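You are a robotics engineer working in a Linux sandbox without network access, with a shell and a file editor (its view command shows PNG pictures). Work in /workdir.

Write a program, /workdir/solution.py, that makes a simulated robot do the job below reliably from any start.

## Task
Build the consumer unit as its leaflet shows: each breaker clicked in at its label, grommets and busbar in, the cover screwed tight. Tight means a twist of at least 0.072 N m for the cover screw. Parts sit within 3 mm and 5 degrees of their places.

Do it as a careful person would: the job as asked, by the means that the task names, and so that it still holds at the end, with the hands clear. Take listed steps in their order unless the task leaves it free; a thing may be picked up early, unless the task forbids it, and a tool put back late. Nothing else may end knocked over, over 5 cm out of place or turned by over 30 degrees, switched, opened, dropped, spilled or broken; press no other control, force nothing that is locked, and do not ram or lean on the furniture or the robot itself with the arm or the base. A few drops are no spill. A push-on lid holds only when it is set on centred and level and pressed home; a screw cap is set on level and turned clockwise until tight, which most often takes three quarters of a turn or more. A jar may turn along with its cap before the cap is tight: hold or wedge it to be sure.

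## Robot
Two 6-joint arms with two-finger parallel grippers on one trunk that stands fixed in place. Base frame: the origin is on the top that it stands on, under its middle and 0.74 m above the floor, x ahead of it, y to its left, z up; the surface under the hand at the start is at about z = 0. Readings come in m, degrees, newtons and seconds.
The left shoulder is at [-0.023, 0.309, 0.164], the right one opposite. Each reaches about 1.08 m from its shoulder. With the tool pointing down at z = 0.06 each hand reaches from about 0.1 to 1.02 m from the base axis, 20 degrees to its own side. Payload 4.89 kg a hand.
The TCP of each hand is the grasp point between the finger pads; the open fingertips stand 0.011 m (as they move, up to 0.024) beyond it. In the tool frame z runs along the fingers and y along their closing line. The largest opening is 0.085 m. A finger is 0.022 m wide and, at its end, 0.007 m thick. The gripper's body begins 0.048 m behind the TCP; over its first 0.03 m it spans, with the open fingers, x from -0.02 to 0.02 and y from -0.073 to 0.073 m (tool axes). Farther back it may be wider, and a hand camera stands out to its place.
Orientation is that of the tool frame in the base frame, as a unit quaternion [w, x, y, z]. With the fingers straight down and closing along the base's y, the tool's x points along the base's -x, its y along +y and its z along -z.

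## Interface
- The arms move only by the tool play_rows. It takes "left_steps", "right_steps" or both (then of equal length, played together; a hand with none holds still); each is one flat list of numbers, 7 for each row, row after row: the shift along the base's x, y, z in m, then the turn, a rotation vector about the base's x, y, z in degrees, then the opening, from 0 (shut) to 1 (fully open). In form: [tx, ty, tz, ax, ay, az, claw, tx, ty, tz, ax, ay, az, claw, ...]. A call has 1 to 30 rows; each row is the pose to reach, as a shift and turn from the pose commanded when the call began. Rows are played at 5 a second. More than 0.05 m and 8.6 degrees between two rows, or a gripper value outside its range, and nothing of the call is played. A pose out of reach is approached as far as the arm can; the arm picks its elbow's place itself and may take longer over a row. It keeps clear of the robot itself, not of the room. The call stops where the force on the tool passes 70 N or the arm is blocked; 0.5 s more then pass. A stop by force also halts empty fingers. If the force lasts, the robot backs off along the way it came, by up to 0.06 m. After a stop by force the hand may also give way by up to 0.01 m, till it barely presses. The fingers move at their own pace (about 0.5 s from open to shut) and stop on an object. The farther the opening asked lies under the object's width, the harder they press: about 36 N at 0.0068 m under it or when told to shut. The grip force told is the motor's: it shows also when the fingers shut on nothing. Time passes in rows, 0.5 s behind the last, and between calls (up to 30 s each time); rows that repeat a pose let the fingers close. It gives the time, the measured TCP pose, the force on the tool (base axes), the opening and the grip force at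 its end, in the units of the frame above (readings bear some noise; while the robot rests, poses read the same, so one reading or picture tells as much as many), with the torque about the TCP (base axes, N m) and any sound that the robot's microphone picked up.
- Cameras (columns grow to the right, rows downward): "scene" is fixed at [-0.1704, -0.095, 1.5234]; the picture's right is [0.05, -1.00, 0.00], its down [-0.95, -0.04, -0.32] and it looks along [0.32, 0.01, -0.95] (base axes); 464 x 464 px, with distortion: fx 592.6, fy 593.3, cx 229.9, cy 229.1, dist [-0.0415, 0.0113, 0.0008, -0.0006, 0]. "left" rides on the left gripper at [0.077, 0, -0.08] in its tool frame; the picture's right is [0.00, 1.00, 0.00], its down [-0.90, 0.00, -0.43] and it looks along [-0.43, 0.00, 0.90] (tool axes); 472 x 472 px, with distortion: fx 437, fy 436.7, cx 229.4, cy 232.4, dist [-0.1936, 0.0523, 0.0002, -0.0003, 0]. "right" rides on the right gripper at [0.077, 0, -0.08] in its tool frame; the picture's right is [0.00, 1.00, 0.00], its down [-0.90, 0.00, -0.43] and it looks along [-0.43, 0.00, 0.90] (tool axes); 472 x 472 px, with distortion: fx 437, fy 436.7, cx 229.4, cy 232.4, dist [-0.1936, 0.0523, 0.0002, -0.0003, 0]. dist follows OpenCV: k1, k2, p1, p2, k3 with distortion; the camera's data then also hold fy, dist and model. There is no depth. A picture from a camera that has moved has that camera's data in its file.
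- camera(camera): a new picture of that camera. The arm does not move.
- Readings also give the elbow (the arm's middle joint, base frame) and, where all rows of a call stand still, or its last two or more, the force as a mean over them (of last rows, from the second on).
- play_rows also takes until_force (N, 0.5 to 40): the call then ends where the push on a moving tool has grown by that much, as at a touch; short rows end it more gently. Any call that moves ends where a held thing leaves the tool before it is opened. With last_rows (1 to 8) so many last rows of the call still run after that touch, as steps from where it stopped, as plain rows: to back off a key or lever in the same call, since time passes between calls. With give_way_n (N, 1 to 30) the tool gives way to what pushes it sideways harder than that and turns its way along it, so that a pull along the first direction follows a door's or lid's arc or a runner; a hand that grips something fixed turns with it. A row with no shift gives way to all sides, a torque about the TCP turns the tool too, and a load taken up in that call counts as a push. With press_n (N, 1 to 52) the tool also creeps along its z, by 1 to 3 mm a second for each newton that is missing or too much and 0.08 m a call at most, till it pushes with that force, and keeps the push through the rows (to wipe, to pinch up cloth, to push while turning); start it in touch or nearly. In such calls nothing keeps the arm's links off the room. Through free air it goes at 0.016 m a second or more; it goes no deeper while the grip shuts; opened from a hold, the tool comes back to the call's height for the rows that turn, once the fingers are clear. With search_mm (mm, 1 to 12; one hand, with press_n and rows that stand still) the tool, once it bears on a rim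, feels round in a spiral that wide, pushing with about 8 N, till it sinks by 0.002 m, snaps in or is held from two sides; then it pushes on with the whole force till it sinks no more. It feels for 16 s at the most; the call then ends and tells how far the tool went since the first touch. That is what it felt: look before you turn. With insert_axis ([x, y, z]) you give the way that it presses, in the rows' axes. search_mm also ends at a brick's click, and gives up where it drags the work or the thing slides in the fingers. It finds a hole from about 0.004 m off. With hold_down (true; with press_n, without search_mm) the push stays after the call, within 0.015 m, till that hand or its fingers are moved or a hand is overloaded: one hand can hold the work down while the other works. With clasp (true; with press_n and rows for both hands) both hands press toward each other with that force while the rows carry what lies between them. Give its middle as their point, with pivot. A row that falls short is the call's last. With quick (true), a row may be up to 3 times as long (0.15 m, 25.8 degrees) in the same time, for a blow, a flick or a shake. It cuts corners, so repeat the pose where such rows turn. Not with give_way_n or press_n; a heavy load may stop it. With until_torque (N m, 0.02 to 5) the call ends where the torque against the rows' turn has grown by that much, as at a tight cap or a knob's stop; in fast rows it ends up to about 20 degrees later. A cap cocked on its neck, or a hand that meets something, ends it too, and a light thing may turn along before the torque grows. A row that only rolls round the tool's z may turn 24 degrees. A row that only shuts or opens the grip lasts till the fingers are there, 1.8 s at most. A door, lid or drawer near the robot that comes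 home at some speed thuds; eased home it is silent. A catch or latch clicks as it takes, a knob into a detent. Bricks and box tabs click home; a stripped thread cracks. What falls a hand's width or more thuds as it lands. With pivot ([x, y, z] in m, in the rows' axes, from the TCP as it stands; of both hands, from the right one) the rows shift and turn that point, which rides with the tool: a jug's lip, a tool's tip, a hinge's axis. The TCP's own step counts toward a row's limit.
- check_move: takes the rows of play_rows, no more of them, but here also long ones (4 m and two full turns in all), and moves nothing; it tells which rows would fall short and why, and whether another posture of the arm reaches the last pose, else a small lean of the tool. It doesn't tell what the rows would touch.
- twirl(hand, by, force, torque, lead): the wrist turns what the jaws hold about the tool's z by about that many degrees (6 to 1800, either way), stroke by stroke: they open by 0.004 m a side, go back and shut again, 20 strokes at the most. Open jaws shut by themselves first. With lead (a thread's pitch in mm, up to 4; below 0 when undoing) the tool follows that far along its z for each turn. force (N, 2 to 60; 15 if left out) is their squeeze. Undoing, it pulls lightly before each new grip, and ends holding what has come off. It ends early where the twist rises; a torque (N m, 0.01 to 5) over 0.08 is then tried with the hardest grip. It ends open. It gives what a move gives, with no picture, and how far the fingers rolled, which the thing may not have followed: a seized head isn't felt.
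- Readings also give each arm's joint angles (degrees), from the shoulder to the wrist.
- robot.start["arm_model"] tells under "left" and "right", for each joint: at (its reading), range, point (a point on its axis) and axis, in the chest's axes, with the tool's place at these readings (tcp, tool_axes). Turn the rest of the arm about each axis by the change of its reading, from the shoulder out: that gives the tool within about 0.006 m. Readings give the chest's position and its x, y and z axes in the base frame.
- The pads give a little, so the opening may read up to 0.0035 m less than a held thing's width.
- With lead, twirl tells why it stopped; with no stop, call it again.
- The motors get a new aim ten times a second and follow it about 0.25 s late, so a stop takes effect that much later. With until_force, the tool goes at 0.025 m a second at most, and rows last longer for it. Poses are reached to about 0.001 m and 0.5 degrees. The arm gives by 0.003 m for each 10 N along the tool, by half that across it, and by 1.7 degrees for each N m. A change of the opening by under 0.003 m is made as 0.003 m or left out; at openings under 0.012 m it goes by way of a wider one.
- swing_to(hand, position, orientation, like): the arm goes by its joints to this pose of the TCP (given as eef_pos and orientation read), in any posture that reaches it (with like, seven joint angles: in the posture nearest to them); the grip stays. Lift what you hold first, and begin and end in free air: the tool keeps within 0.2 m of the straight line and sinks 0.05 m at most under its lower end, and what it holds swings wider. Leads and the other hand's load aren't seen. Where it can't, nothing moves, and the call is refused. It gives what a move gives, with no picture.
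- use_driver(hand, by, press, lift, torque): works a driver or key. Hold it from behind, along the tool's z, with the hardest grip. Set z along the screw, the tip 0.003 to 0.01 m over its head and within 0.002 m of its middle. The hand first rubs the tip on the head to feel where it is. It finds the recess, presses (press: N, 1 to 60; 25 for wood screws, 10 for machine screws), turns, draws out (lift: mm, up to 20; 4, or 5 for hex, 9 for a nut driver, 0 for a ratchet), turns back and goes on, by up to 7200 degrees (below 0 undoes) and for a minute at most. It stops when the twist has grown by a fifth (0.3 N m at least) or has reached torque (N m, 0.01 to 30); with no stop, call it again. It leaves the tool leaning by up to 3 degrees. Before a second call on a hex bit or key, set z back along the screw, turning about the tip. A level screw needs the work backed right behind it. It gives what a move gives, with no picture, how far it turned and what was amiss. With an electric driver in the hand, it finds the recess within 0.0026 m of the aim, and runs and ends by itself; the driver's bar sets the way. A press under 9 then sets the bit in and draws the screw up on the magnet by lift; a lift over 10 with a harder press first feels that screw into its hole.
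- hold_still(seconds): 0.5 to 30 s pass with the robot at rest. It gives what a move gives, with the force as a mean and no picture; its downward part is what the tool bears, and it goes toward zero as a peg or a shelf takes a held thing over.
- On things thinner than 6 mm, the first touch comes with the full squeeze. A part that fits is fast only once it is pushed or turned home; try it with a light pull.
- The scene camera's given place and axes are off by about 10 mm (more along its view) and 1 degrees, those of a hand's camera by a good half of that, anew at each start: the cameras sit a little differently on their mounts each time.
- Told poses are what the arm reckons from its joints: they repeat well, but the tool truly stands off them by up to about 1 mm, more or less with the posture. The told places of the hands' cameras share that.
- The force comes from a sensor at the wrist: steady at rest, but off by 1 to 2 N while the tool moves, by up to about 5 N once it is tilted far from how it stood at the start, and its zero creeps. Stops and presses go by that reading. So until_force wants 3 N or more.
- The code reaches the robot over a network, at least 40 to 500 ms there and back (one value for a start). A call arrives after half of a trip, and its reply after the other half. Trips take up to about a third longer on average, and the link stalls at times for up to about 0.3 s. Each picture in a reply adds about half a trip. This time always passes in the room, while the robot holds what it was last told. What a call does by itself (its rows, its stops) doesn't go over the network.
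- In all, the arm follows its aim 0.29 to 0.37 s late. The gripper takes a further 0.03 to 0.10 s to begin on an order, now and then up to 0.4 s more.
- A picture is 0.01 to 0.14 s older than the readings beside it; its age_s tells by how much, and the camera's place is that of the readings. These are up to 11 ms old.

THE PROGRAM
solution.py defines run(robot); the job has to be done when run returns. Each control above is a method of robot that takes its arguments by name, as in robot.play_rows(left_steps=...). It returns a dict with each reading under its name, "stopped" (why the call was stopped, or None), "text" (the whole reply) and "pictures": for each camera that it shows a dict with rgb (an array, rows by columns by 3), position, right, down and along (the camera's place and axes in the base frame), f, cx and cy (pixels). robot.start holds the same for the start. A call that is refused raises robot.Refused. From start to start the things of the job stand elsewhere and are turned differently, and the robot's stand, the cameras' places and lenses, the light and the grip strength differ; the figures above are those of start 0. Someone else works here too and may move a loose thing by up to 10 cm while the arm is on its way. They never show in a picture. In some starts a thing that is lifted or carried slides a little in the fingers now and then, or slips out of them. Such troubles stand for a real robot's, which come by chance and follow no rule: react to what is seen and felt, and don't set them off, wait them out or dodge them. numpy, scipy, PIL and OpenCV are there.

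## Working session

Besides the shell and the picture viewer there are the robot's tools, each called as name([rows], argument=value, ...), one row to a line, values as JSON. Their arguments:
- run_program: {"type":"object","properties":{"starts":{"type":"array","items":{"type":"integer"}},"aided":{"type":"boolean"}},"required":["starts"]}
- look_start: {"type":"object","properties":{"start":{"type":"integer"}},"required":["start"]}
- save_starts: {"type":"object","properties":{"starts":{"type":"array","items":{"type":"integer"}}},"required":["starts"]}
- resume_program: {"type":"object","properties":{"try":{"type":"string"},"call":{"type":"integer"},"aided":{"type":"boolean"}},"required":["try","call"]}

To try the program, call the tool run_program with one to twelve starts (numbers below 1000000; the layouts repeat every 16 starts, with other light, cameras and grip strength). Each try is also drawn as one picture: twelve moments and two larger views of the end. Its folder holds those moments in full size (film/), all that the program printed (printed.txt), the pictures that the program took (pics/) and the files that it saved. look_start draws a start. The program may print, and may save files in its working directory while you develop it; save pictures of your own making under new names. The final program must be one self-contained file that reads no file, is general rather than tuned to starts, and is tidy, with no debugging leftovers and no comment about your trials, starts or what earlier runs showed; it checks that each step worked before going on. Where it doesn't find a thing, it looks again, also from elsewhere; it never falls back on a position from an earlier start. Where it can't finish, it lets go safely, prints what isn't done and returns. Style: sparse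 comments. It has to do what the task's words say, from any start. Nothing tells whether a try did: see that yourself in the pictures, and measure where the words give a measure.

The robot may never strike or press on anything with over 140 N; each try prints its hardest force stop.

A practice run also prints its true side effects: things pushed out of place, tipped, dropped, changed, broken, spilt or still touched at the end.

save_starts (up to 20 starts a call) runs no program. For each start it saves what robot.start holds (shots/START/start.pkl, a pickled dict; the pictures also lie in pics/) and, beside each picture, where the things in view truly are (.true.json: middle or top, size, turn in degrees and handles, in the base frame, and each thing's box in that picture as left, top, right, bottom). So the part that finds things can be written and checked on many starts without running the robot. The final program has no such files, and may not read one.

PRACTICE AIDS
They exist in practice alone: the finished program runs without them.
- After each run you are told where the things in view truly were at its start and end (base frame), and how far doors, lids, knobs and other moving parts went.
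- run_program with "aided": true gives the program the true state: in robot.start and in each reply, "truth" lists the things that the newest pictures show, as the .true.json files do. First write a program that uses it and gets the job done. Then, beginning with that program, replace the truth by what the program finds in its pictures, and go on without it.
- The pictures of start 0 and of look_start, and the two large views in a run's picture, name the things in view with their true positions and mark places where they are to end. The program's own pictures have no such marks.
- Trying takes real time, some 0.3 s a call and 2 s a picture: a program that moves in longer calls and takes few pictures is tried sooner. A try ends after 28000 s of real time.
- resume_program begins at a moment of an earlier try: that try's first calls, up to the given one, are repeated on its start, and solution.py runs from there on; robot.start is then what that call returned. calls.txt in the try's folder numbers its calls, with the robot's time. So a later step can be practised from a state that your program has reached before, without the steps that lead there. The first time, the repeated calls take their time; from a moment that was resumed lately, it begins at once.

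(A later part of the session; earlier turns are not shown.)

```bash
cd /workdir; ls; wc -l src/*.py; cat src/j_work.py
```

```text
dev
pics
runs
shots
solution.py
src
start0
v
   163 src/a_geom.py
   167 src/b_shapes.py
   236 src/c_view.py
   203 src/d_room.py
   245 src/e_find.py
   121 src/e_heap.py
    77 src/e_screw.py
   161 src/f_parts.py
   206 src/g_arm.py
   270 src/h_bench.py
   185 src/i_plan.py
   413 src/j_work.py
    46 src/k_run.py
  2493 total


# ---------------------------------------------------------------- taking and placing

FIRM, SLIPPED = spread((0.6, 1.5, 0.3), (0.4, 1.5, 0.6)), spread((4, 1.5, 4), (0.5, 8, 0.6))
FIXED = spread((2, 2, 0.8), (0.25, 0.25, 0.4))
TRIES = 20
SCREW_LENGTH, STANDING, PAD_GIVE, TIGHT_NM = 0.014, 0.005, 0.0014, 0.1


class Fitting:
    """How a part goes in: the points that it passes and the height at which it is caught, from its place; the push."""

    def __init__(self, way, caught, force, clicks=False):
        self.way, self.caught, self.force, self.clicks = np.array(way) * MM, caught * MM, force, clicks


class Work:
    def __init__(self, bench):
        self.bench = bench

    def locate(self, part, arm, close):
        """Fits the part to a new picture; tells whether it was about where it was thought to be."""
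        views, others = [arm.look()], self.bench.besides(part)
        if part.shape is SCREW:
            T, score = match_screw([part.T], lattice(5.5, 0.2), views, others)
            seen, T = score > max(0.58, loose_screw(part.middle, views, others, 5)[1] - 0.14), T if close else part.T
            hidden = views[0].sees(carry(part.T, SCREW.points), others).mean() < 0.5
        else:
            T, score, count = fit_part(part, part.T, views, others, 4, sigma=NEARBY, reaches=WIDE, slack=0)
            seen, hidden = score > (0.35 if is_at(T, part.T) else 0.41 if close else 0.48), count < 20
        note("locate", part.name, score, (T - part.T)[:3, 3] / MM, apart(T, part.T)[1], "hidden" if hidden else "")
        if hidden:
            return True
        if not seen:
            raise Astray(f"the {part.name} has moved")
        (far, angle), part.T = apart(T, part.T), T
        return far < 0.01 and angle < 15 and (close or self.identify(part, views))

    def identify(self, part, views):
        """Tells whether an upright breaker is the one it was taken for; else it changes places with that one."""
        alike = [t for t in self.bench.things if isinstance(t, Part) and t.kind is part.kind and not t.done]
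        costs = np.array(misfits(alike, part.T, views, self.bench.besides(part)))
        if part.T[2, 2] < 0.95 or costs.min() > costs[alike.index(part)] - 0.1:
            return True
        other = alike[costs.argmin()]
        note("SWAP", part.name, other.name, costs)
        part.T, other.T = other.T, part.T
        return False

    def take(self, part, move):
        arm, grip, screw = move.arm, move.grip, part.shape is SCREW
        arm.opening = grip.opening
        arm.travel(arm.chain.ik(approach(part.T @ grip.T)))
        arm.way_out = arm.T
        for close, back in enumerate((0.016, 0.002) if screw else (0, 0)):
            if not self.locate(part, arm, close):
                return False
            tool = part.T @ grip.T
            if back == 0 and (np.array(apart(arm.T, tool)) < [0.002, 2]).all():
                break
            if apart(arm.T, tool)[0] > 0.07:
                arm.straight(tool @ shift(z=-0.06))
            if arm.touch(tool @ shift(z=-back), 6, 0.002 if screw and close else 0.005):
                raise Astray(f"something is in the way of the {part.name}")
        if screw:
            arm.settle(shift(z=0.003) @ tool)
            with contextlib.suppress(Stalled):
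                arm.touch(shift(z=-0.004) @ tool, 3, 0.001)
        note("down", (arm.T - tool)[:3, 3] / MM, apart(arm.T, tool)[1])
        off = inv(shift(z=screw * ((tool - arm.T)[2, 3] - PAD_GIVE)) @ arm.T) @ tool
        held = pose(off[:3, 3] * [1, 0, 1], from_rotvec(rotvec(off[:3, :3]) * Y)) @ inv(grip.T)  # the jaws centre it
        arm.grip(0)
        note("gap", arm.gap, grip.width)
        if arm.gap < EMPTY or (move.final and abs(arm.gap - grip.width) > 0.003):
            arm.grip(grip.opening)
            raise Astray(f"the fingers missed the {part.name}")
        arm.load, arm.hold, arm.way_out = Thing(part.name, part.shape, held), arm.gap, hoist(part.shape, part.T, arm.T)
        self.bench.things = self.bench.besides(part)
        return True

    def check_hold(self, arm, view):
        """Corrects the load's place in the hand."""
        def fitted(T, sigma):
            return fit(arm.load.shape, T, [view], sigma, arm.T[:3, :3], WIDE[1:], pivot=arm.T[:3, 3], slack=0)[:2]

        T, score = fitted(arm.held, FIRM)
        slips = [(0, 0, 0)] + [(x, z, a) for x in (-5, 0, 5) for z in (0, 5) for a in (-10, 0, 10) if score < 0.55]
        slid = [fitted(arm.T @ pose((x * MM, 0, z * MM), ry(a)) @ arm.load.T, SLIPPED) for x, z, a in slips]
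        note("   firm", score, "slid", max(s for _, s in slid))
        T, score = max([(T, score)] + slid, key=lambda f: f[1] - (f[0] is not T) * (0.035 + 8 * apart(f[0], arm.held)[0]))
        held = inv(arm.T) @ T
        note("in hand", score, (held - arm.load.T)[:3, 3] / MM, np.degrees(rotvec(held[:3, :3] @ arm.load.T[:3, :3].T)))
        if score < 0.4:
            raise Trouble(f"can't see how the {arm.load.name} is held")
        arm.load.T = held

    def box_from(self, arm, view):
        """The box's pose as this arm has it in its present posture; once the cover is on, that shows it."""
        shown = next((t for t in self.bench.named("cover") if t.done), self.bench.box)
        place = inv(self.bench.box.T) @ shown.T
        others = self.bench.besides(shown) + ([Thing("load", arm.load.shape, arm.held)] if arm.load else [])
        T, score, count = fit(shown.shape, arm.box @ place, [view], FIXED, reaches=WIDE, others=others, slack=0)
        note("box", score, count, (inv(arm.box @ place) @ T)[:3, 3] / MM)
        return T @ inv(place) if score > 0.5 and count > 30 else arm.box

    def let_go(self, part, move):
        arm = move.arm
        part.T, arm.load = arm.held, None
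        self.bench.things.append(part)
        arm.grip(move.grip.opening)
        arm.way_out = approach(arm.T)
        arm.straight(arm.way_out)

    def carry_to(self, part, move, T):
        arm = move.arm
        arm.travel(arm.chain.ik(hoist(part.shape, T, T @ move.grip.T)))
        arm.way_out = arm.T

    def set_down(self, part, move):
        arm, sure = move.arm, False
        self.carry_to(part, move, move.target)
        if part.shape is not SCREW:
            with contextlib.suppress(Trouble):
                self.check_hold(arm, arm.look())
                sure = move.grip in part.kind.grips
        tool = move.target @ inv(arm.load.T)
        if self.held_badly(part, move, move.target):
            tool, sure = move.target @ move.grip.T, False
        if not arm.touch(shift(z=0.012) @ tool):
            arm.touch(shift(z=-0.04) @ tool, 3, 0.001)
        elif sure or part.shape is SCREW:
            self.bench.unseen.append(Thing("unseen", tube(30, arm.held[2, 3] / MM), pose(move.target[:3, 3] * [1, 1, 0])))
            raise Trouble("the place on the table isn't free")
        note("set", (arm.T - tool)[:3, 3] / MM)
        self.let_go(part, move)
        part.T = move.target
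        if not sure:
            self.bench.search(part)

    def held_badly(self, part, move, T):
        """Whether the part has slid so far in the fingers that they can't leave it at T."""
        arm, grip = move.arm, move.grip
        far, angle = apart(arm.load.T, inv(grip.T))
        as_held = Grip(inv(arm.load.T), grip.width, grip.opening, 0, True)
        return (far > 0.004 or angle > 5) and Planner(self.bench, part).cost(arm, as_held, T, SQUEEZE) == np.inf

    def aim(self, part, move):
        """Looks at the load and the box; gives the box's pose as this arm has it."""
        view = move.arm.look()
        self.check_hold(move.arm, view)
        if self.held_badly(part, move, self.bench.box.T @ move.target):
            raise Trouble(f"the {part.name} has slid in the fingers")
        return self.box_from(move.arm, view)

    def push_home(self, arm, tool, fitting, more=0):
        """Presses the load in; tells whether the hand got to its pose tool and the load holds there."""
        arm.press(fitting.force + more)
        note("press", (arm.T - tool)[:3, 3] / MM, arm.force, arm.heard)
        if (arm.T - tool)[2, 3] > (0.006 if arm.load.shape is GROMMET else 0.0025):
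            return False
        return not fitting.clicks or "snap" in arm.heard or arm.touch(shift(z=0.003) @ arm.T, 3, 0.0005)

    def seat(self, part, move, fitting):
        arm = move.arm
        arm.heard = ""
        if is_at(arm.held, arm.box @ move.target) and self.push_home(arm, arm.box @ move.target @ inv(arm.load.T), fitting):
            self.let_go(part, move)
            part.T, part.done = self.bench.box.T @ move.target, True
            return
        self.carry_to(part, move, arm.box @ shift(fitting.way[0, 0]) @ move.target)
        for attempt in range(4):
            box, arm.heard = self.aim(part, move), ""
            tool = box @ move.target @ inv(arm.load.T)

            def at(point):
                return pose(box[:3, :3] @ point) @ tool

            def height():
                return (arm.T - tool)[2, 3]

            if not any(arm.touch(at(point)) for point in fitting.way):
                arm.touch(at(-0.004 * Z), 5, 0.002)
            note("touch", (arm.T - tool)[:3, 3] / MM, arm.force)
            limit = fitting.way[-1, 2]
            while fitting.caught < height() < limit:
                limit = height() - 0.01
                arm.press(9, search_mm=2 + attempt)
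                note("search", (arm.T - tool)[:3, 3] / MM, arm.force)
                if 0.003 < height() < fitting.caught:
                    arm.touch(shift(z=-0.004 - height()) @ arm.T, 8, 0.002)
                    note("on", (arm.T - tool)[:3, 3] / MM, arm.force)
            if height() < fitting.caught and self.push_home(arm, tool, fitting, 2 * attempt):
                self.let_go(part, move)
                return self.confirm(part, move)
            arm.straight(arm.way_out)
        raise Trouble(f"the {part.name} won't go in")

    def confirm(self, part, move):
        """Sees that the part has stayed in its place."""
        arm, bench = move.arm, self.bench
        part.T = bench.box.T @ move.target
        for attempt in range(3):
            view = arm.look_at(part.middle, 0.2 + 0.05 * attempt, angles((20, 35))) if attempt else arm.look()
            if view is None:
                continue
            goal, others = self.box_from(arm, view) @ move.target, bench.besides(part)
            T, score, count = fit(part.shape, goal, [view], spread((2, 2, 2), (2, 2, 2)), others=others, slack=0)
            far, angle = apart(T, goal)
            note("seated", score, count, (inv(goal) @ T)[:3, 3] / MM, angle)
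            if score > 0.52 and count > 20 and part.shape is GROMMET and (T - goal)[2, 3] > 0.0016:
                raise Proud("the grommet won't go all the way in")
            if score > 0.52 and count > 20 and far < 0.003 and angle < 4:
                part.done = True
                return
        raise Astray(f"the {part.name} isn't in its place")

    def stand_in_hole(self, screw, move):
        """Feels for the hole with the screw's tip, each time where it is likeliest."""
        arm, offsets = move.arm, lattice(4, 0.2)

        def probe(offset):
            arm.settle(pose(offset + 0.004 * Z) @ on_lid)
            arm.touch(pose(offset - 0.011 * Z) @ on_lid, 3, 0.001)
            note("probe", offset[:2] / MM, (arm.T - on_lid)[:3, 3] / MM)
            return (arm.T - on_lid)[:3, 3]

        def back_off():
            arm.straight(shift(z=(on_lid - arm.T)[2, 3] + 0.008) @ arm.T, 0.004)

        self.carry_to(screw, move, arm.box @ move.target)
        for _ in range(2):
            for _ in range(2):
                on_lid = shift(z=SCREW_LENGTH - STANDING) @ self.box_from(arm, arm.look()) @ move.target @ inv(arm.load.T)
                arm.touch(shift(z=0.01) @ on_lid @ shift(y=0.005))
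            if not arm.touch(shift(z=-0.007) @ on_lid @ shift(y=0.005), 3, 0.001):
                raise Trouble("the screw's tip doesn't meet the cover")
            note("level", (arm.T - on_lid)[2, 3] / MM, "toward", arm.T[:2, 2])
            on_lid[2, 3] = arm.T[2, 3]
            belief = np.exp(-0.5 * (offsets ** 2).sum(1) / 0.0011 ** 2)
            for _ in range(10):
                back_off()
                reached = probe(offsets[ndimage.gaussian_filter(belief.reshape(41, 41), 2.5).argmax()])
                if reached[2] < -0.0045:
                    self.let_go(screw, move)
                    screw.T, screw.done = self.bench.box.T @ move.target, True
                    return
                miss = np.linalg.norm((offsets - reached)[:, :2], axis=1)
                in_thread, in_lid = (1 / (1 + np.exp((miss - radius) / 0.00015)) for radius in (0.0006, 0.0014))
                belief *= 0.04 + (in_lid - in_thread if reached[2] < -0.0012 else 1 - in_lid)
            back_off()
        raise Trouble("the screw doesn't find its hole")

    def plan(self, part, places, failed):
        """The next move: of this part, or else of a neighbour that is in its way."""
        bench = self.bench
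        for margins in (USUAL, SQUEEZE):
            if move := Planner(bench, part).next_move(places, margins, failed):
                return part, move
        loose = [t for t in bench.besides(part) if isinstance(t, Part) and t.kind.grips and not t.done and t.name != "driver"]
        for neighbour in sorted(loose, key=lambda t: np.linalg.norm(t.middle - part.middle))[:4]:
            planner = Planner(bench, neighbour)
            if Planner(bench, part, [neighbour]).next_move(places, USUAL):
                bench.unseen.append(Thing("unseen", tube(110, 1), pose(part.middle * [1, 1, 0])))
                move = planner.to_table(planner.rests()[0], planner.starts(USUAL))
                bench.unseen.pop()
                if move:
                    return neighbour, move
        if move := part.shape is not SCREW and Planner(bench, part).rescue(failed):
            return part, move
        for margins in (SQUEEZE, BOLD):
            if move := Planner(bench, part, bench.named("fringe")).next_move(places, margins, failed):
                return part, move
        raise Trouble(f"no hand can get at the {part.name}")

    def recover(self, part, move, trouble):
        """Gets the hand clear and empty, and finds out where the part is."""
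        arm, origin = move.arm, part.T
        for _ in range(4):
            try:
                if arm.load and arm.gap < EMPTY:
                    part.T, arm.load = arm.held, None
                elif arm.load and arm.gap < arm.hold - 0.005:
                    arm.hold, arm.load.T = arm.gap, shift(z=0.03) @ arm.load.T
                if not arm.withdraw() and arm.load:
                    trouble = Astray(f"the {part.name} is stuck")
                    self.let_go(part, move)
                if arm.load:
                    self.put_away(part, move)
                    return
                break
            except Trouble as again:
                note("again", again)
                trouble = again
        if arm.load:
            raise trouble
        if isinstance(trouble, Astray):
            self.bench.search(part, origin)

    def put_away(self, part, move):
        if part.name == "driver":
            return self.return_driver(part, move)
        planner = Planner(self.bench, part)
        for rest in planner.rests():
            if down := planner.to_table(rest, [(0, move.arm, move.grip)]):
                return self.set_down(part, down)
        raise Trouble(f"there is no place for the {part.name}")

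    def persist(self, part, places, finish):
        """Brings the part to one of the places, by way of the table if need be, and has finish do the rest."""
        failed, proud, last = [], 0, f"the {part.name} can't be gripped as needed"
        for arm in self.bench.arms:
            arm.stalls.clear()
        for _ in range(TRIES):
            thing, move = self.plan(part, places, failed)
            note("plan", thing.name, move.arm.name, move.final, move.cost, downward(move.grip, thing.T))
            failed.append((move.arm, move.grip))
            try:
                if not self.take(thing, move):
                    failed.pop()
                    continue
                failed.clear()
                if move.final:
                    return finish(part, move)
                self.set_down(thing, move)
            except Trouble as trouble:
                note("TROUBLE", trouble)
                last, middle = str(trouble), thing.middle
                self.bench.shunned += [] if move.final else [carry(move.target, thing.shape.centre)]
                self.recover(thing, move, trouble)
                if np.linalg.norm(thing.middle - middle) > 0.005:
                    failed.clear()
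                proud += isinstance(trouble, Proud)
                if proud == 2:
                    part.T, part.felt, proud = part.T @ part.kind.twin, True, 0
        raise Trouble(last)

    def install(self, part, places, fitting=None):
        """Puts the part in whichever of the places is free and handiest."""
        taken = [inv(self.bench.box.T) @ t.T for t in self.bench.named(part.name) if t.done]
        free = [place for place in places if all(apart(place, T)[0] > MM for T in taken)]
        self.persist(part, free, functools.partial(self.seat, fitting=fitting) if fitting else self.stand_in_hole)

    def gauge(self, driver, move):
        """Finds how far the bit stands out of the hand by setting it on the cover, beside the screw."""
        arm = move.arm
        on_lid = self.aim(driver, move) @ shift(0, 0.015, LID_Z - move.target[2, 3]) @ move.target @ inv(arm.load.T)
        if not (arm.touch(shift(z=0.01) @ on_lid) or arm.touch(shift(z=-0.01) @ on_lid, 3, 0.001)):
            raise Trouble("the driver's bit doesn't meet the cover")
        note("gauge", (arm.T - on_lid)[:3, 3] / MM, arm.force)
        arm.load.T = shift(z=(arm.T - on_lid)[2, 3] + PAD_GIVE) @ arm.load.T
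        arm.straight(arm.way_out)

    def drive(self, driver, move, screw):
        arm, head = move.arm, inv(self.bench.box.T) @ screw.T
        place = pose(head[:3, 3] + 0.01 * Z)
        ends = Planner(self.bench, driver).endings([place], [(arm, move.grip)])
        if not ends:
            raise Trouble("the driver can't be brought to the screw")
        end = min(ends, key=lambda m: m.cost + apart(arm.held, arm.box @ m.target)[1] / 200)
        self.carry_to(driver, end, arm.box @ end.target)
        self.gauge(driver, end)
        for dx, dy in ((0, 0), (0, 0), (2, 0), (-2, 0), (0, 2), (0, -2)):
            tool = shift(dx * MM, dy * MM) @ self.aim(driver, end) @ end.target @ inv(arm.load.T)
            arm.touch(tool)
            arm.heard = ""
            reply = arm.call("use_driver", hand=arm.name, by=5400, press=10, lift=4, torque=TIGHT_NM)
            sunk = (tool - arm.T)[2, 3]
            note("drive", reply["stopped"], arm.heard, (arm.T - tool)[:3, 3] / MM)
            arm.straight(shift(z=0.012) @ arm.T, 0.005)
            arm.straight(arm.way_out)
            if "twist" in str(reply["stopped"]) and sunk > 0.0133:
                return
        raise Trouble("a screw won't go tight")

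    def return_driver(self, driver, move):
        arm = move.arm
        self.carry_to(driver, move, driver.T)
        for attempt in range(3):
            self.check_hold(arm, arm.look())
            tool = driver.T @ inv(arm.load.T)
            arm.touch(shift(z=-0.004) @ tool)
            note("home", (arm.T - tool)[:3, 3] / MM)
            if (arm.T - tool)[2, 3] > 0.05:
                arm.press(6, search_mm=3 + attempt)
                arm.touch(shift(z=(tool - arm.T)[2, 3] - 0.004) @ arm.T)
                note("home", (arm.T - tool)[:3, 3] / MM)
            if (arm.T - tool)[2, 3] < 0.006:
                return self.let_go(driver, move)
            arm.straight(arm.way_out)
        raise Trouble("the driver won't go into its block")

    def tighten(self):
        loose = self.bench.named("screw")

        def finish(driver, move):
            while loose:
                self.drive(driver, move, loose[0])
                loose.pop(0)
            self.return_driver(driver, move)

        self.persist(self.bench.named("driver")[0], [shift(z=LID_Z + 0.015)], finish)

    def clear_hands(self):
        for arm in self.bench.arms:
            with contextlib.suppress(Trouble):
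                if arm.load:
                    arm.touch(shift(z=-arm.held[2, 3] - 0.005) @ arm.T)
                    arm.load = None
                    arm.grip(min(arm.gap + 0.016, FULL_GAP))
                    arm.way_out = approach(arm.T)
                if not arm.parked:
                    arm.travel(PARKED)
```

```bash
cd /workdir; cat src/k_run.py; cat dev/mk.sh; cat dev/final.py
```

```text
# ---------------------------------------------------------------- the job

def steps(bench):
    """The leaflet's steps in their order, as (what is to be done, how)."""
    work = Work(bench)

    def grommet():
        part = next(t for t in bench.named("grommet") if not t.done)
        work.install(part, [shift(x, NOTCH_Y, NOTCH_Z) for x in NOTCHES], Fitting([(0, 0, 35)], 26, 24))

    def breaker(name):
        x = bench.labels[name]
        over = 69 if x > 0.07 else 11
        work.install(bench.named(name)[0], [shift(x, 0, RAIL_Z)], Fitting([(2, 0, over), (0, 0, over - 1)], 3.3, 22, True))

    def busbar():
        ways = [bench.labels[name] for paint, (name, width) in BREAKERS.items() if width == 1 and paint != "white"]
        x = np.mean(ways) + np.sign(bench.labels[BREAKERS["black"][0]] - np.mean(ways)) * 0.009
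        work.install(bench.named("busbar")[0], [shift(x, SLOT_Y, SLOT_Z)], Fitting([(0, 0, 13)], 6, 24))

    def cover():
        work.install(bench.named("cover")[0], [shift(z=RIM_Z)], Fitting([(0, 0, 18)], 3, 8))

    def screw():
        part = Part("screw", 72)
        bench.search(part)
        work.install(part, [shift(x, 0, LID_Z + STANDING) for x in HOLES])

    return ([("finding the parts", bench.survey)] + [(f"grommet {k + 1}", grommet) for k in range(3)]
            + [(name, functools.partial(breaker, name)) for name, _ in BREAKERS.values()]
            + [("busbar", busbar), ("cover", cover), ("screw 1", screw), ("screw 2", screw), ("tightening", work.tighten)])


def run(robot):
    bench = Bench(robot)
    to_do = steps(bench)
    try:
        while to_do:
            to_do[0][1]()
            to_do.pop(0)
        print("The consumer unit is built.")
    except (Trouble, robot.Refused) as trouble:
        print(f"Stopped: {trouble}. Not done: {', '.join(name for name, _ in to_do)}.")
    Work(bench).clear_hands()
#!/bin/bash
# mk.sh [state path] [last step]
cd /workdir
cat src/*.py dev/rec.py > solution.py
if [ -f "$1" ]; then cat "$@" >> solution.py; else
echo "def run(robot): devrun(robot, '$1' or None, ${2:-99})" >> solution.py; fi
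python3 -c "import ast;ast.parse(open('solution.py').read())"
# builds the final solution.py: src without the note() lines
import glob,re,ast,sys
text=''.join(open(f).read() for f in sorted(glob.glob('/workdir/src/*.py')))
text=''.join(l for l in text.splitlines(True) if not re.match(r'\s*note\(',l))
ast.parse(text); assert 'note(' not in text
out=sys.argv[1] if sys.argv[1:] else '/workdir/solution.py'
open(out,'w').write(text); print(len(text.splitlines()),'lines; longest',max(map(len,text.splitlines())))
tree=ast.parse(text)
names=[n.id for n in ast.walk(tree) if isinstance(n,ast.Name) and isinstance(n.ctx,ast.Load)]+[n.attr for n in ast.walk(tree) if isinstance(n,ast.Attribute) and isinstance(n.ctx,ast.Load)]
for n in ast.walk(tree):
    if isinstance(n,(ast.FunctionDef,ast.ClassDef)) and n.name not in names and not n.name.startswith('__'): print('unused def',n.name)
    if isinstance(n,ast.Attribute) and isinstance(n.ctx,ast.Store) and n.attr not in names: print('unused attr',n.attr)
    if isinstance(n,ast.alias) and (n.asname or n.name) not in names: print('unused import',n.name)
    if isinstance(n,ast.FunctionDef):
        loads={m.id for m in ast.walk(n) if isinstance(m,ast.Name) and isinstance(m.ctx,ast.Load)}
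        for m in ast.walk(n):
            if isinstance(m,ast.Name) and isinstance(m.ctx,ast.Store) and m.id not in loads and m.id!='_': print('unused var',n.name,m.id)
            if isinstance(m,ast.arg) and m.arg not in loads and m.arg not in('self','_'): print('unused arg',n.name,m.arg)
for n in tree.body:
    if isinstance(n,ast.Assign):
        for m in ast.walk(n):
            if isinstance(m,ast.Name) and isinstance(m.ctx,ast.Store) and m.id not in names and m.id!='_': print('unused global',m.id)
```

```bash
cd /workdir; cat src/f_parts.py; cat src/h_bench.py
```

```text
# ---------------------------------------------------------------- the parts and the ways to hold them

HALF_TURN = turn(rz(180))
RAIL_Z, SLOT_Y, SLOT_Z, NOTCH_Y, NOTCH_Z, RIM_Z, LID_Z = np.array([17.2, -35, 54.5, 73.45, 51.5, 82.7, 86.3]) * MM
NOTCHES, HOLES = np.array([-60, 0, 60]) * MM, np.array([-104, 104]) * MM
BREAKERS = {"red": ("main switch", 2), "black": ("earth leakage breaker", 2), "purple": ("oven breaker", 1),
            "yellow": ("hob breaker", 1), "blue": ("socket breaker", 1), "orange": ("fan breaker", 1),
            "green": ("lighting breaker", 1), "white": ("blanking piece", 1)}


def resting(shape, R):
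    return pose((0, 0, -(shape.corners @ R[2]).min()), R)


class Grip:
    """The TCP's pose on a part, the width that it holds, and the opening that it comes and goes with."""

    def __init__(self, T, width, opening, cost, final):
        self.T, self.width, self.opening, self.cost, self.final = T, width, opening, cost, final


def grips(across, width, spares, tips, cost=0.0, final=False, ahead=-Z):
    """tips holds (the middle of the fingertips in mm, the hand's lean from ahead about the closing line)."""
    found = []
    for (tip, lean), (k, spare), side in itertools.product(tips, enumerate(spares), (1, -1)):
        R = aiming(from_rotvec(math.radians(lean) * across) @ ahead, side * across)
        T = pose(np.array(tip) * MM - tip_reach(width * MM - 0.002) * R[:, 2], R)
        found.append(Grip(T, width * MM, (width + 2 * spare) * MM, cost + 0.3 * k + final * abs(lean) / 20, final))
    return found


def leaning(leans, low):
    """Fingertips that lean both ways, with their lower corner at this height."""
    return [((0, 0, low + 11 * math.sin(math.radians(a))), s * a) for a in leans for s in (-1, 1)]


def pinches(shape, R):
    """Where pads that close along R's y meet opposite faces, as (cost, width, the middle of the fingertips)."""
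    spans = shape.corners @ R
    xs, zs = (np.arange(spans[:, k].min() - lead, spans[:, k].max() + 0.012, 0.002) for k, lead in ((0, 0.012), (2, 0.0275)))
    plane = np.array([(x, 0, z) for x in xs for z in zs]) @ R.T
    low, high = (np.lib.stride_tricks.sliding_window_view(
        s * (50 - 50 * np.minimum(shape.cast(50 * s * R[:, 1], plane - 50 * s * R[:, 1])[0], 2)).reshape(len(xs), -1), (11, 16))
        for s in (-1, 1))
    for i, k in itertools.product(range(0, low.shape[0], 3), range(low.shape[1])):
        a, b = low[i, k].min(), high[i, k].max()
        area = 4 * ((low[i, k] < a + MM) & (high[i, k] > b - MM)).sum()
        if area >= 12 and 0.006 < b - a < 0.05 and (k < 5 or k % 3 == 0):
            tip = R @ [xs[i + 5], (a + b) / 2, zs[k + 15] + MM]
            yield 2 + 12 / math.sqrt(area) + np.linalg.norm(tip - shape.centre) / 0.04, round(b - a, 3), tip


def makeshift_grips(shape, T):
    """Many ways to pinch a part that lies awkwardly, the best first; it will turn to suit a hand that is askew."""
    twists = [(abs(a) / 20 + abs(b) / 8, turn(rz(a) @ rx(b))) for a in (0, -20, 20, -40, 40) for b in (0, -12, 12)]
    solids, found = Solids([Thing("part", shape, pose())]), []
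    for across, angle in itertools.product((X, Y, Z), range(0, 360, 15)):
        R = aiming(from_rotvec(math.radians(angle) * across) @ np.roll(across, 1), across)
        if T[2, :3] @ R[:, 2] < -0.45:
            found += [(cost + more, width, pose(tip, R) @ twist) for cost, width, tip in pinches(shape, R) for more, twist in twists]
    for cost, width, tip in sorted(found, key=lambda f: f[0]):
        for tool in (tip @ side @ shift(z=-tip_reach(width - 0.002)) for side in (pose(), HALF_TURN) if (T @ tip)[2, 3] > 0):
            for opening in width + np.array([0.007, 0.014, 0.022]):
                if solids.gaps(moved(tool, hand_balls(opening))).min() > 0.0025:
                    yield Grip(tool, width, opening, cost, False)
                    break


class Kind:
    """rests are the ways to lie on the table, the usual ones first; after the turn twin, a part looks much the same."""

    def __init__(self, plain, rests, holds=(), usual=1, twin=None):
        self.plain, self.rests, self.grips, self.usual, self.twin = plain, rests, holds, usual, twin


def breaker_kind(ways):
    plain = breaker_shape(ways, None)
    holds = grips(Y, 44.2, (9, 5), [((x, 0, 49), 0) for x in ((-4, 4) if ways == 1 else (0,))], final=True)
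    holds += grips(Y, 44.2, (9, 5), leaning((25, 45, 60, 90), 48.5))
    holds += grips(X, 18 * ways - 0.5, (7,), [((0, 0, 44), 0)] + leaning((25, 50), 42), 0.5)
    for s, end in itertools.product((-1, 1), repeat=2):
        holds += grips(Z, 45.5, (8,), [((0, 36 * end, 22.75), a) for a in (0, -30 * s * end)], 1.0, ahead=s * X)
    return Kind(plain, [resting(plain, R) for R in (rz(0), ry(90), rx(90))], holds, ways, HALF_TURN)


def grommet_kind():
    holds = grips(Y, 9, (8, 4), [((0, 0, 14), 0)], final=True)
    holds += grips(Y, 9, (8, 4), [((x, 0, 18), 0) for x in (-5, 0, 5)], 0.5, True)
    holds += grips(Y, 9, (8, 4), leaning((25, 45), 12) + leaning((25,), 17) + [((0, 0, 12), a) for a in (-135, 135)])
    holds += grips(X, 34, (7,), [((0, 0, 16), 0)] + [((0, s * y, z), -s * a) for s in (-1, 1)
                                                     for y, z, a in ((4.3, 12, 45), (-3.4, 15, 90))], 0.5)
    rests = [resting(GROMMET, R) for R in (rz(0), rx(90), ry(90), rx(180))]
    return Kind(GROMMET, rests, holds, twin=rests[3])


def busbar_kind():
    def tab(*tips):
        return [((0, s * y, z), -s * a) for y, z, a in tips for s in (-1, 1)]

    holds = grips(X, 21.4, (7,), tab((3, 16, 0), (3.5, 18, 20), (5.4, 15.6, 35)), final=True)
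    holds += grips(X, 21.4, (7,), tab((-3.4, 26.5, 90), (1, 20, 65)))
    return Kind(BUSBAR, [resting(BUSBAR, rx(a)) for a in (0, 90, 180)], holds, 2)


def screw_kind():
    """In a tight place the hand leans, with a corner of the fingertips at or beyond the screw, and may be turned askew."""
    def cornered(x, across, beyond):
        side = np.cross(Z, across)
        return [([x, 0, 0.5] + np.sign(a) * (11 * from_rotvec(math.radians(a) * across) @ side + beyond * side), a)
                for a in (0, -15, 15, -30, 30, -40, 40, -50, 50, -60, 60)]

    holds = [grip for grip in grips(Y, 8.9, (5,), [((8, 0, 0.5), 0)], final=True) if grip.T[0, 0] > 0]
    for askew in range(-75, 91, 15):
        across, cost = rz(askew) @ Y, 0.3 + min(abs(askew), 60) / 30
        if abs(askew) < 45:
            holds += grips(across, 8.9, (5, 3.5), cornered(1.6, across, 0), cost)
        else:
            holds += grips(across, 4.6, (11,), cornered(-4.5, across, 3), cost)
            holds += grips(across, 4.6, (11,), cornered(-4.5, across, 0), cost + 1.5)
    for grip in holds:
        grip.T = inv(SCREW_LYING) @ grip.T
    return Kind(SCREW, [SCREW_LYING], holds)


def shank_grips():
    """Ways to take a screw that stands on its head."""
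    holds = grips(Y, 4.6, (6,), [((1.5, 0, 7.6), 40)])
    for grip in holds:
        grip.T = inv(SCREW_ON_HEAD) @ grip.T
    return holds


KINDS = {
    1: breaker_kind(1), 2: breaker_kind(2), "grommet": grommet_kind(), "busbar": busbar_kind(), "screw": screw_kind(),
    "cover": Kind(COVER, [shift(z=0.006)], grips(Y, 11, (5,), [((0, 36.95, 7), 0)], final=True), twin=HALF_TURN),
    "driver": Kind(DRIVER, [shift(z=0.006)], grips(Y, 42, (12,), [((0, 0, 185), 0)], final=True), twin=HALF_TURN),
    "rack": Kind(RACK, [pose()]), "holder": Kind(HOLDER, [pose()]), "block": Kind(BLOCK, [pose()]),
    "leaflet": Kind(LEAFLET, [pose((0, 0, 0.005), rx(55))]),
}


class Part(Thing):
    """A thing of the job. In its place it may stand in so many ways, evenly turned about z."""

    def __init__(self, name, ways=1, kind=None, shape=None, paint=None):
        self.kind, self.ways, self.paint = KINDS[kind or name], ways, paint
        self.done = self.felt = False
        super().__init__(name, shape or self.kind.plain, None)

    def look_alikes(self, T):
        return [T] if self.kind.twin is None or self.paint == "white" or self.felt else [T, T @ self.kind.twin]


def inventory():
    parts = [Part(name, 1 + (paint == "white"), width, None if paint == "white" else breaker_shape(width, paint), paint)
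             for paint, (name, width) in BREAKERS.items()]
    parts += [Part(name, 2) for name in ("grommet", "grommet", "grommet", "busbar")]
    parts += [Part(name) for name in ("cover", "rack", "holder", "block")]
    return parts + [Part("leaflet", shape=LEAFLET_BULK), Part("driver", 12)]


# ---------------------------------------------------------------- what is on the table

NEARBY, WIDE = spread((6, 6, 0.4), (0.4, 0.4, 5)), (14, 8, 4, 3, 2, 2)
LOOKS = ((0.3, 3, 0.16), (0.42, 6, 0.23), (0.3, 9, 0.23))


def block_out(x, y, height):
    return Thing("unseen", Shape([box("grey", x, y, (0, height))], 10000), pose())


def misfits(parts, T, views, others):
    """How unlike each of these parts of one kind the thing at T is; breakers differ by their levers."""
    if parts[0].paint is None:
        return [0] * len(parts)
    shape = breaker_shape(BREAKERS[parts[0].paint][1], "red")
    levers = [contrast(tones(shape, place, views, others), "red", "white") for place in (T, T @ HALF_TURN)]
    return [(max if part.paint == "white" else min)(unlikeness(lever, part.paint) for lever in levers) for part in parts]


def fit_part(part, T, views, others, loyalty=0.0, **options):
    """Like fit, but whichever way round the part shows best; the other way has to win by loyalty."""
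    fits = [fit(part.shape, place, views, others=others, **options) for place in part.look_alikes(T)]
    return max(fits, key=lambda f: (f[1] - 0.4) * f[2] + loyalty * (f is fits[0]))


class Bench:
    """The robot, and what it knows of the table."""

    def __init__(self, robot):
        self.robot = robot
        self.arms = [Arm(self, name) for name in HANDS]
        self.things, self.lost, self.specks, self.shunned, self.floor = [], inventory(), [], [], 0.27
        self.unseen = [block_out((710, 1500), 1500, 420)] + [Thing("foot", FLANGE, pose(a.chain.base)) for a in self.arms]
        self.stands = [MAST[0]] + [Thing("foot", FOOT, pose(arm.chain.base)) for arm in self.arms]

    def obstacles(self):
        return self.things + self.unseen

    def named(self, name):
        return [t for t in self.things if t.name == name]

    def besides(self, *things):
        return [t for t in self.things if t not in things]

    def find_box(self):
        for arm in self.arms:
            for x, y in itertools.product((0.35, 0.2, 0.5), (0, -0.22, 0.22, -0.44, 0.44)):
                view = arm.look_at((x, y, 0), 0.46, angles((10, 25)))
                if view is not None:
                    T, score, count = spot_box(view, np.array([x, y]), 0.1, pose(), 180)
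                    if score > 0.6 and count > 200:
                        return T
        raise Trouble("the box is nowhere to be seen")

    def calibrate(self, arm, T):
        views, side = [], np.sign(arm.chain.base[1])
        for sights in (((110, 25), (45, 45), (0, 5), (-45, 45), (-110, 25)), ((80, 15), (20, 30), (-20, 30), (-80, 15))):
            for yaw, lean in sights:
                views.append(arm.look_at(T[:3, 3] + 0.04 * Z, 0.36, angles((lean, 25), side * yaw + np.array([-20, 0, 20]))))
            views = [v for v in views if v]
            arm.box, score = calibrate(arm.mount, T, views)
            if score > 0.55:
                return views
        raise Trouble(f"the {arm.name} camera's pictures of the box don't agree")

    def sights(self, arm, shifted):
        """Points that this hand looks at to scan its side of the table."""
        points = [self.centre + [x, y, 0] for k, y in enumerate(np.linspace(-0.42, 0.42, 7))
                  for x in ((-0.22, 0.05), (0.05, -0.22))[k % 2]]
        own = points[6:] if arm.name == "left" else points[:6][::-1]
        return [p + shifted * np.array([0.05, 0.03, 0]) for p in own]

    def scan(self, arm, k=0):
        leans = ((0, 15, 30), (20, 30, 5), (30, 15, 0))[k]
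        return [v for v in (arm.look_at(p, 0.41, angles(leans)) for p in self.sights(arm, (0, 1, -1)[k])) if v]

    def survey(self):
        T, views = self.find_box(), []
        self.centre = T[:3, 3] * [1, 1, 0]
        self.area = np.array([(-0.06, self.centre[1] - 0.58), (0.67, self.centre[1] + 0.62)])
        for arm in self.arms:
            views += self.calibrate(arm, T) + self.scan(arm)
            T = arm.box
        self.box = Thing("box", BASE, blend(self.arms[0].box, self.arms[1].box, 0.5))
        self.things = [self.box]
        for k in range(3):
            views += [view for arm in self.arms[::-1] if k for view in self.scan(arm, k)]
            survey = Survey(views, *self.area)
            self.take_stock(survey, k)
            if not self.lost:
                break
        for part in [part for part in self.lost if part.kind.grips]:
            self.search(part)
        self.specks, self.labels = self.likely_screws(survey, 4), self.read_labels(views)
        self.fence()

    def fence(self):
        """From here on the hands may go low, except beyond what has been looked at."""
        for (_, y), s in zip(self.area, (-1, 1)):
            self.unseen += [block_out((160, 1500), (y / MM, s * 2000), 70),
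                            block_out((440, 1500), (y / MM - s * 40, s * 2000), 275),
                            block_out(1500, (s * max(abs(y) / MM + 150, 720), s * 2000), 200)]
        self.floor = 0.1

    def place(self, part, T):
        part.T, part.felt = T, False
        self.lost.remove(part)
        self.things.append(part)

    def lose(self, part):
        self.things.remove(part)
        self.lost.append(part)

    def take_stock(self, survey, depth, hints=()):
        """Places the lost things that the survey shows, the large ones first; the others get their likeliest poses.

        depth is 0 for the first survey; later ones allow for more."""
        def add(*names, least=0.55):
            lost = {KINDS[name]: [part for part in self.lost if part.kind is KINDS[name]] for name in names}
            wanted = [(kind, kind.plain, kind.rests[:None if depth else kind.usual], len(parts)) for kind, parts in lost.items() if parts]
            best = survey.pick_out(wanted, self.things + self.stands, depth > 0, self.slots() + list(hints))
            found = [thing for score, thing in best if score > least - 0.03 * depth]
            note("   best", *((names, round(s, 2), t.middle.round(3).tolist()) for s, t in best if depth))
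            for kind, parts in lost.items():
                seen = [t for t in found if t.name is kind]
                others = [self.things + [t for t in found if t is not thing] for thing in seen]
                costs = [misfits(parts, thing.T, survey.views, rest) for thing, rest in zip(seen, others)]
                for i, k in zip(*linear_sum_assignment(np.reshape(costs, (len(seen), len(parts))))):
                    T = seen[i].T
                    self.place(parts[k], T if kind.twin is None else fit_part(parts[k], T, survey.views, others[i], reaches=(3, 2))[0])
                for part, (_, thing) in zip((p for p in parts if p in self.lost), (f for f in best if f[1].name is kind and f[1] not in seen)):
                    part.T = thing.T

        survey.forget(self.things if depth else [])
        for name in ("cover", "rack", "holder"):
            add(name, least=0.65)
        survey.forget(self.things)
        add("leaflet")
        add("block")
        for block, driver in itertools.product(self.named("block"), [p for p in self.lost if p.name == "driver"]):
            T, score, _ = fit_part(driver, block.T @ driver.kind.rests[0], survey.views, self.things, reaches=(3, 2))
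            note("driver", score)
            if score > 0.4:
                self.place(driver, T)
        survey.forget(self.things if depth else self.named("leaflet") + self.named("driver"))
        add(1, 2, least=0.58)
        if not depth:
            self.things += survey.foreign(self.things + self.stands)
        survey.forget(self.things)
        add("grommet", "busbar", least=0.53)

    def slots(self):
        """Where grommets and busbar may stand in their rack."""
        places = [("grommet", shift(x, 0, 0.008)) for x in (-0.14, -0.08, -0.02)] + [("busbar", shift(0.1, 0, 0.0075))]
        return [(KINDS[name], T @ place) for rack in self.named("rack") for T in (rack.T, rack.T @ HALF_TURN) for name, place in places]

    def likely_screws(self, survey, most):
        survey.forget(self.things + self.stands)
        specks = [p for _, p in survey.specks(most + 8)]
        return [p for p in specks if ((p[:2] > self.area[0] + 0.005) & (p[:2] < self.area[1] - 0.02)).all()][:most]

    def on_cover(self):
        """Where a screw lies on the cover, if one does."""
        views = self.look_round(carry(self.box.T, LID_Z * Z), 0.28, 3)
        yield from glint_on_cover(self.box.T, views) if views else ()

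    def look_round(self, point, distance, count, others=(), views=()):
        """So many pictures of a point from different sides, beginning with the views at hand."""
        def fresh(yaw, lean, _):
            return all(unit(point - v.T[:3, 3]) @ rz(yaw) @ ry(-lean) @ -Z < 0.95 for v in views)

        views = list(views)
        arms = sorted(self.arms, key=lambda a: abs(np.linalg.norm(point - a.chain.base) - 0.45) + 0.15 * a.parked)
        for farther, arm in itertools.product((0, 0.1), arms):
            while len(views) < count and (
                    view := arm.look_at(point, distance + farther, [a for a in angles((20, 35, 5, 50)) if fresh(*a)], others)):
                views.append(view)
        return views

    def surveys_at(self, part, last, looks):
        """Looks around a pose of the part, as (distance, pictures in all, reach); with hints at how the lost parts may lie."""
        middle, views = carry(last, part.shape.centre) * [1, 1, 0] + 0.03 * Z, []
        for distance, count, reach in looks:
            views = self.look_round(middle, distance, count, views=views)
            hints = [(part.kind, blend(last, dropped(part.shape, last, self.things), t)) for t in np.linspace(0, 1, 6)]
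            if len(views) > 4 and part.shape is not SCREW:
                edges = loose_edges(views, middle, reach, self.things)
                hints += [(kind, T) for kind in {p.kind for p in self.lost} for T in fallen_poses(kind.plain, *edges, self.things, views)]
            yield Survey(views, middle[:2] - reach, middle[:2] + reach), hints

    def surveys(self, part, origin):
        """Ever wider looks at the table: where the part was last, all over, on its way from origin, and in the box."""
        last, views = part.T, []
        if last is not None:
            yield from self.surveys_at(part, last, LOOKS[:2 if part.shape is SCREW else 3])
        for k in (1, 2):
            views += [view for arm in sorted(self.arms, key=lambda a: a.parked) for view in self.scan(arm, k)]
            yield Survey(views, *self.area), []
            if origin is not None and apart(last, origin)[0] > 0.1:
                yield from self.surveys_at(part, blend(last, origin, 0.45 * k), LOOKS[1:])
        if part.shape is not SCREW:
            yield from self.surveys_at(part, self.box.T @ shift(z=CARRY_Z), LOOKS[1:])

    def has_left(self, thing, views):
        """Whether the pictures that show its place all fail to show the thing."""
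        scores = []
        for view in views:
            _, score, count = fit(thing.shape, thing.T, [view], NEARBY, reaches=WIDE[1:], others=self.besides(thing))
            scores += [score] if count > 50 else []
            if max(scores, default=0) > 0.48:
                return False
        note("gone?", thing.name, np.array(scores + [0]))
        return len(scores) > 1

    def holds_up(self, thing, views):
        """Whether a find is borne out from three sides; where the views fall short of that, it is looked at."""
        others = self.besides(thing)
        if sum(view.sees(thing.middle[None], others, 30)[0] for view in views) >= 3:
            return True
        _, score, count = fit(thing.shape, thing.T, self.look_round(thing.middle, 0.3, 3), TILTED, others=others)
        note("holds up?", thing.name, score, count)
        return score > 0.43 or count < 25

    def search(self, part, origin=None):
        """Finds a part that has gone astray, and any other that is seen to have moved."""
        self.things, self.lost = self.besides(part), [part]
        if part.shape is SCREW and self.find_screw(part, self.specks if part.T is None else [part.middle * [1, 1, 0]]):
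            return
        for k, (survey, hints) in enumerate(self.surveys(part, origin)):
            for thing in [t for t in self.things if isinstance(t, Part) and not t.done and t.shape not in (SCREW, LEAFLET_BULK)]:
                if self.has_left(thing, survey.views):
                    self.lose(thing)
            if sought := [thing for thing in self.lost if thing.shape is not SCREW]:
                self.take_stock(survey, min(max(1, k), 3), hints)
            for thing in sought:
                if thing.kind.grips and thing not in self.lost and not self.holds_up(thing, survey.views):
                    self.lose(thing)
            if part.shape is SCREW and part in self.lost:
                self.find_screw(part, itertools.chain(self.likely_screws(survey, 3), self.on_cover() if k % 3 == 0 else ()))
            note("search", len(survey.views), [t.name for t in self.lost], part.middle if part.T is not None else "", part.T[2, :3] if part.T is not None else "")
            if not any(thing.kind.grips for thing in self.lost):
                return
        raise Trouble("can't find the " + " and the ".join(thing.name for thing in self.lost))

    def find_screw(self, screw, specks):
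        """Has a close look at one speck after the other."""
        for speck in specks:
            self.specks = [p for p in self.specks if np.linalg.norm(p - speck) > 0.008]
            views = self.look_round(speck, 0.22, 2, self.things)
            T, score = loose_screw(speck, views, self.things, 12) if views else (None, 0)
            note("speck", speck, score)
            if score > 0.66:
                self.place(screw, T)
                return True
        return False

    def read_labels(self, views):
        """The middle of each breaker's place along the rail, by the colours of the label strip."""
        paints, ways, costs = [p for p in BREAKERS for _ in range(BREAKERS[p][1])], np.arange(-81, 82, 18) * MM, []
        for x in ways:
            P = carry(self.box.T, [(x, 0.072, 0.044), (x, 0.072, 0.0505)])
            facing = [v for v in views if unit(v.T[:3, 3] - P[0]) @ self.box.T[:3, 1] < -0.3 and v.sees(P, [self.box]).all()]
            if not facing:
                raise Trouble("the labels can't be read")
            ratio = np.median([np.log(np.divide(*(v.sample(v.project(P))[:, 0] + 1))) for v in facing], 0)
            costs.append([unlikeness(ratio, p) for p in paints])
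        labels = np.array(paints)[linear_sum_assignment(costs)[1]]
        return {BREAKERS[p][0]: ways[labels == p].mean() for p in BREAKERS}
```

```bash
cd /workdir; ls runs | tail -12; ls runs/070_start193 | head -40; grep -n "locate\|plan\|TROUBLE" runs/070_start193/printed.txt | cut -c1-170 | tail -70
```

```text
066_start192
067_start192
068_start192
069_start192
070_start193
070_start199
070_start205
070_start206
070_start208
070_start224
070_start240
070_start256
calls.txt
film
film.png
log.txt
notes.txt
pics
printed.txt
rec.pkl
solution.py
state_00_53.pkl
```

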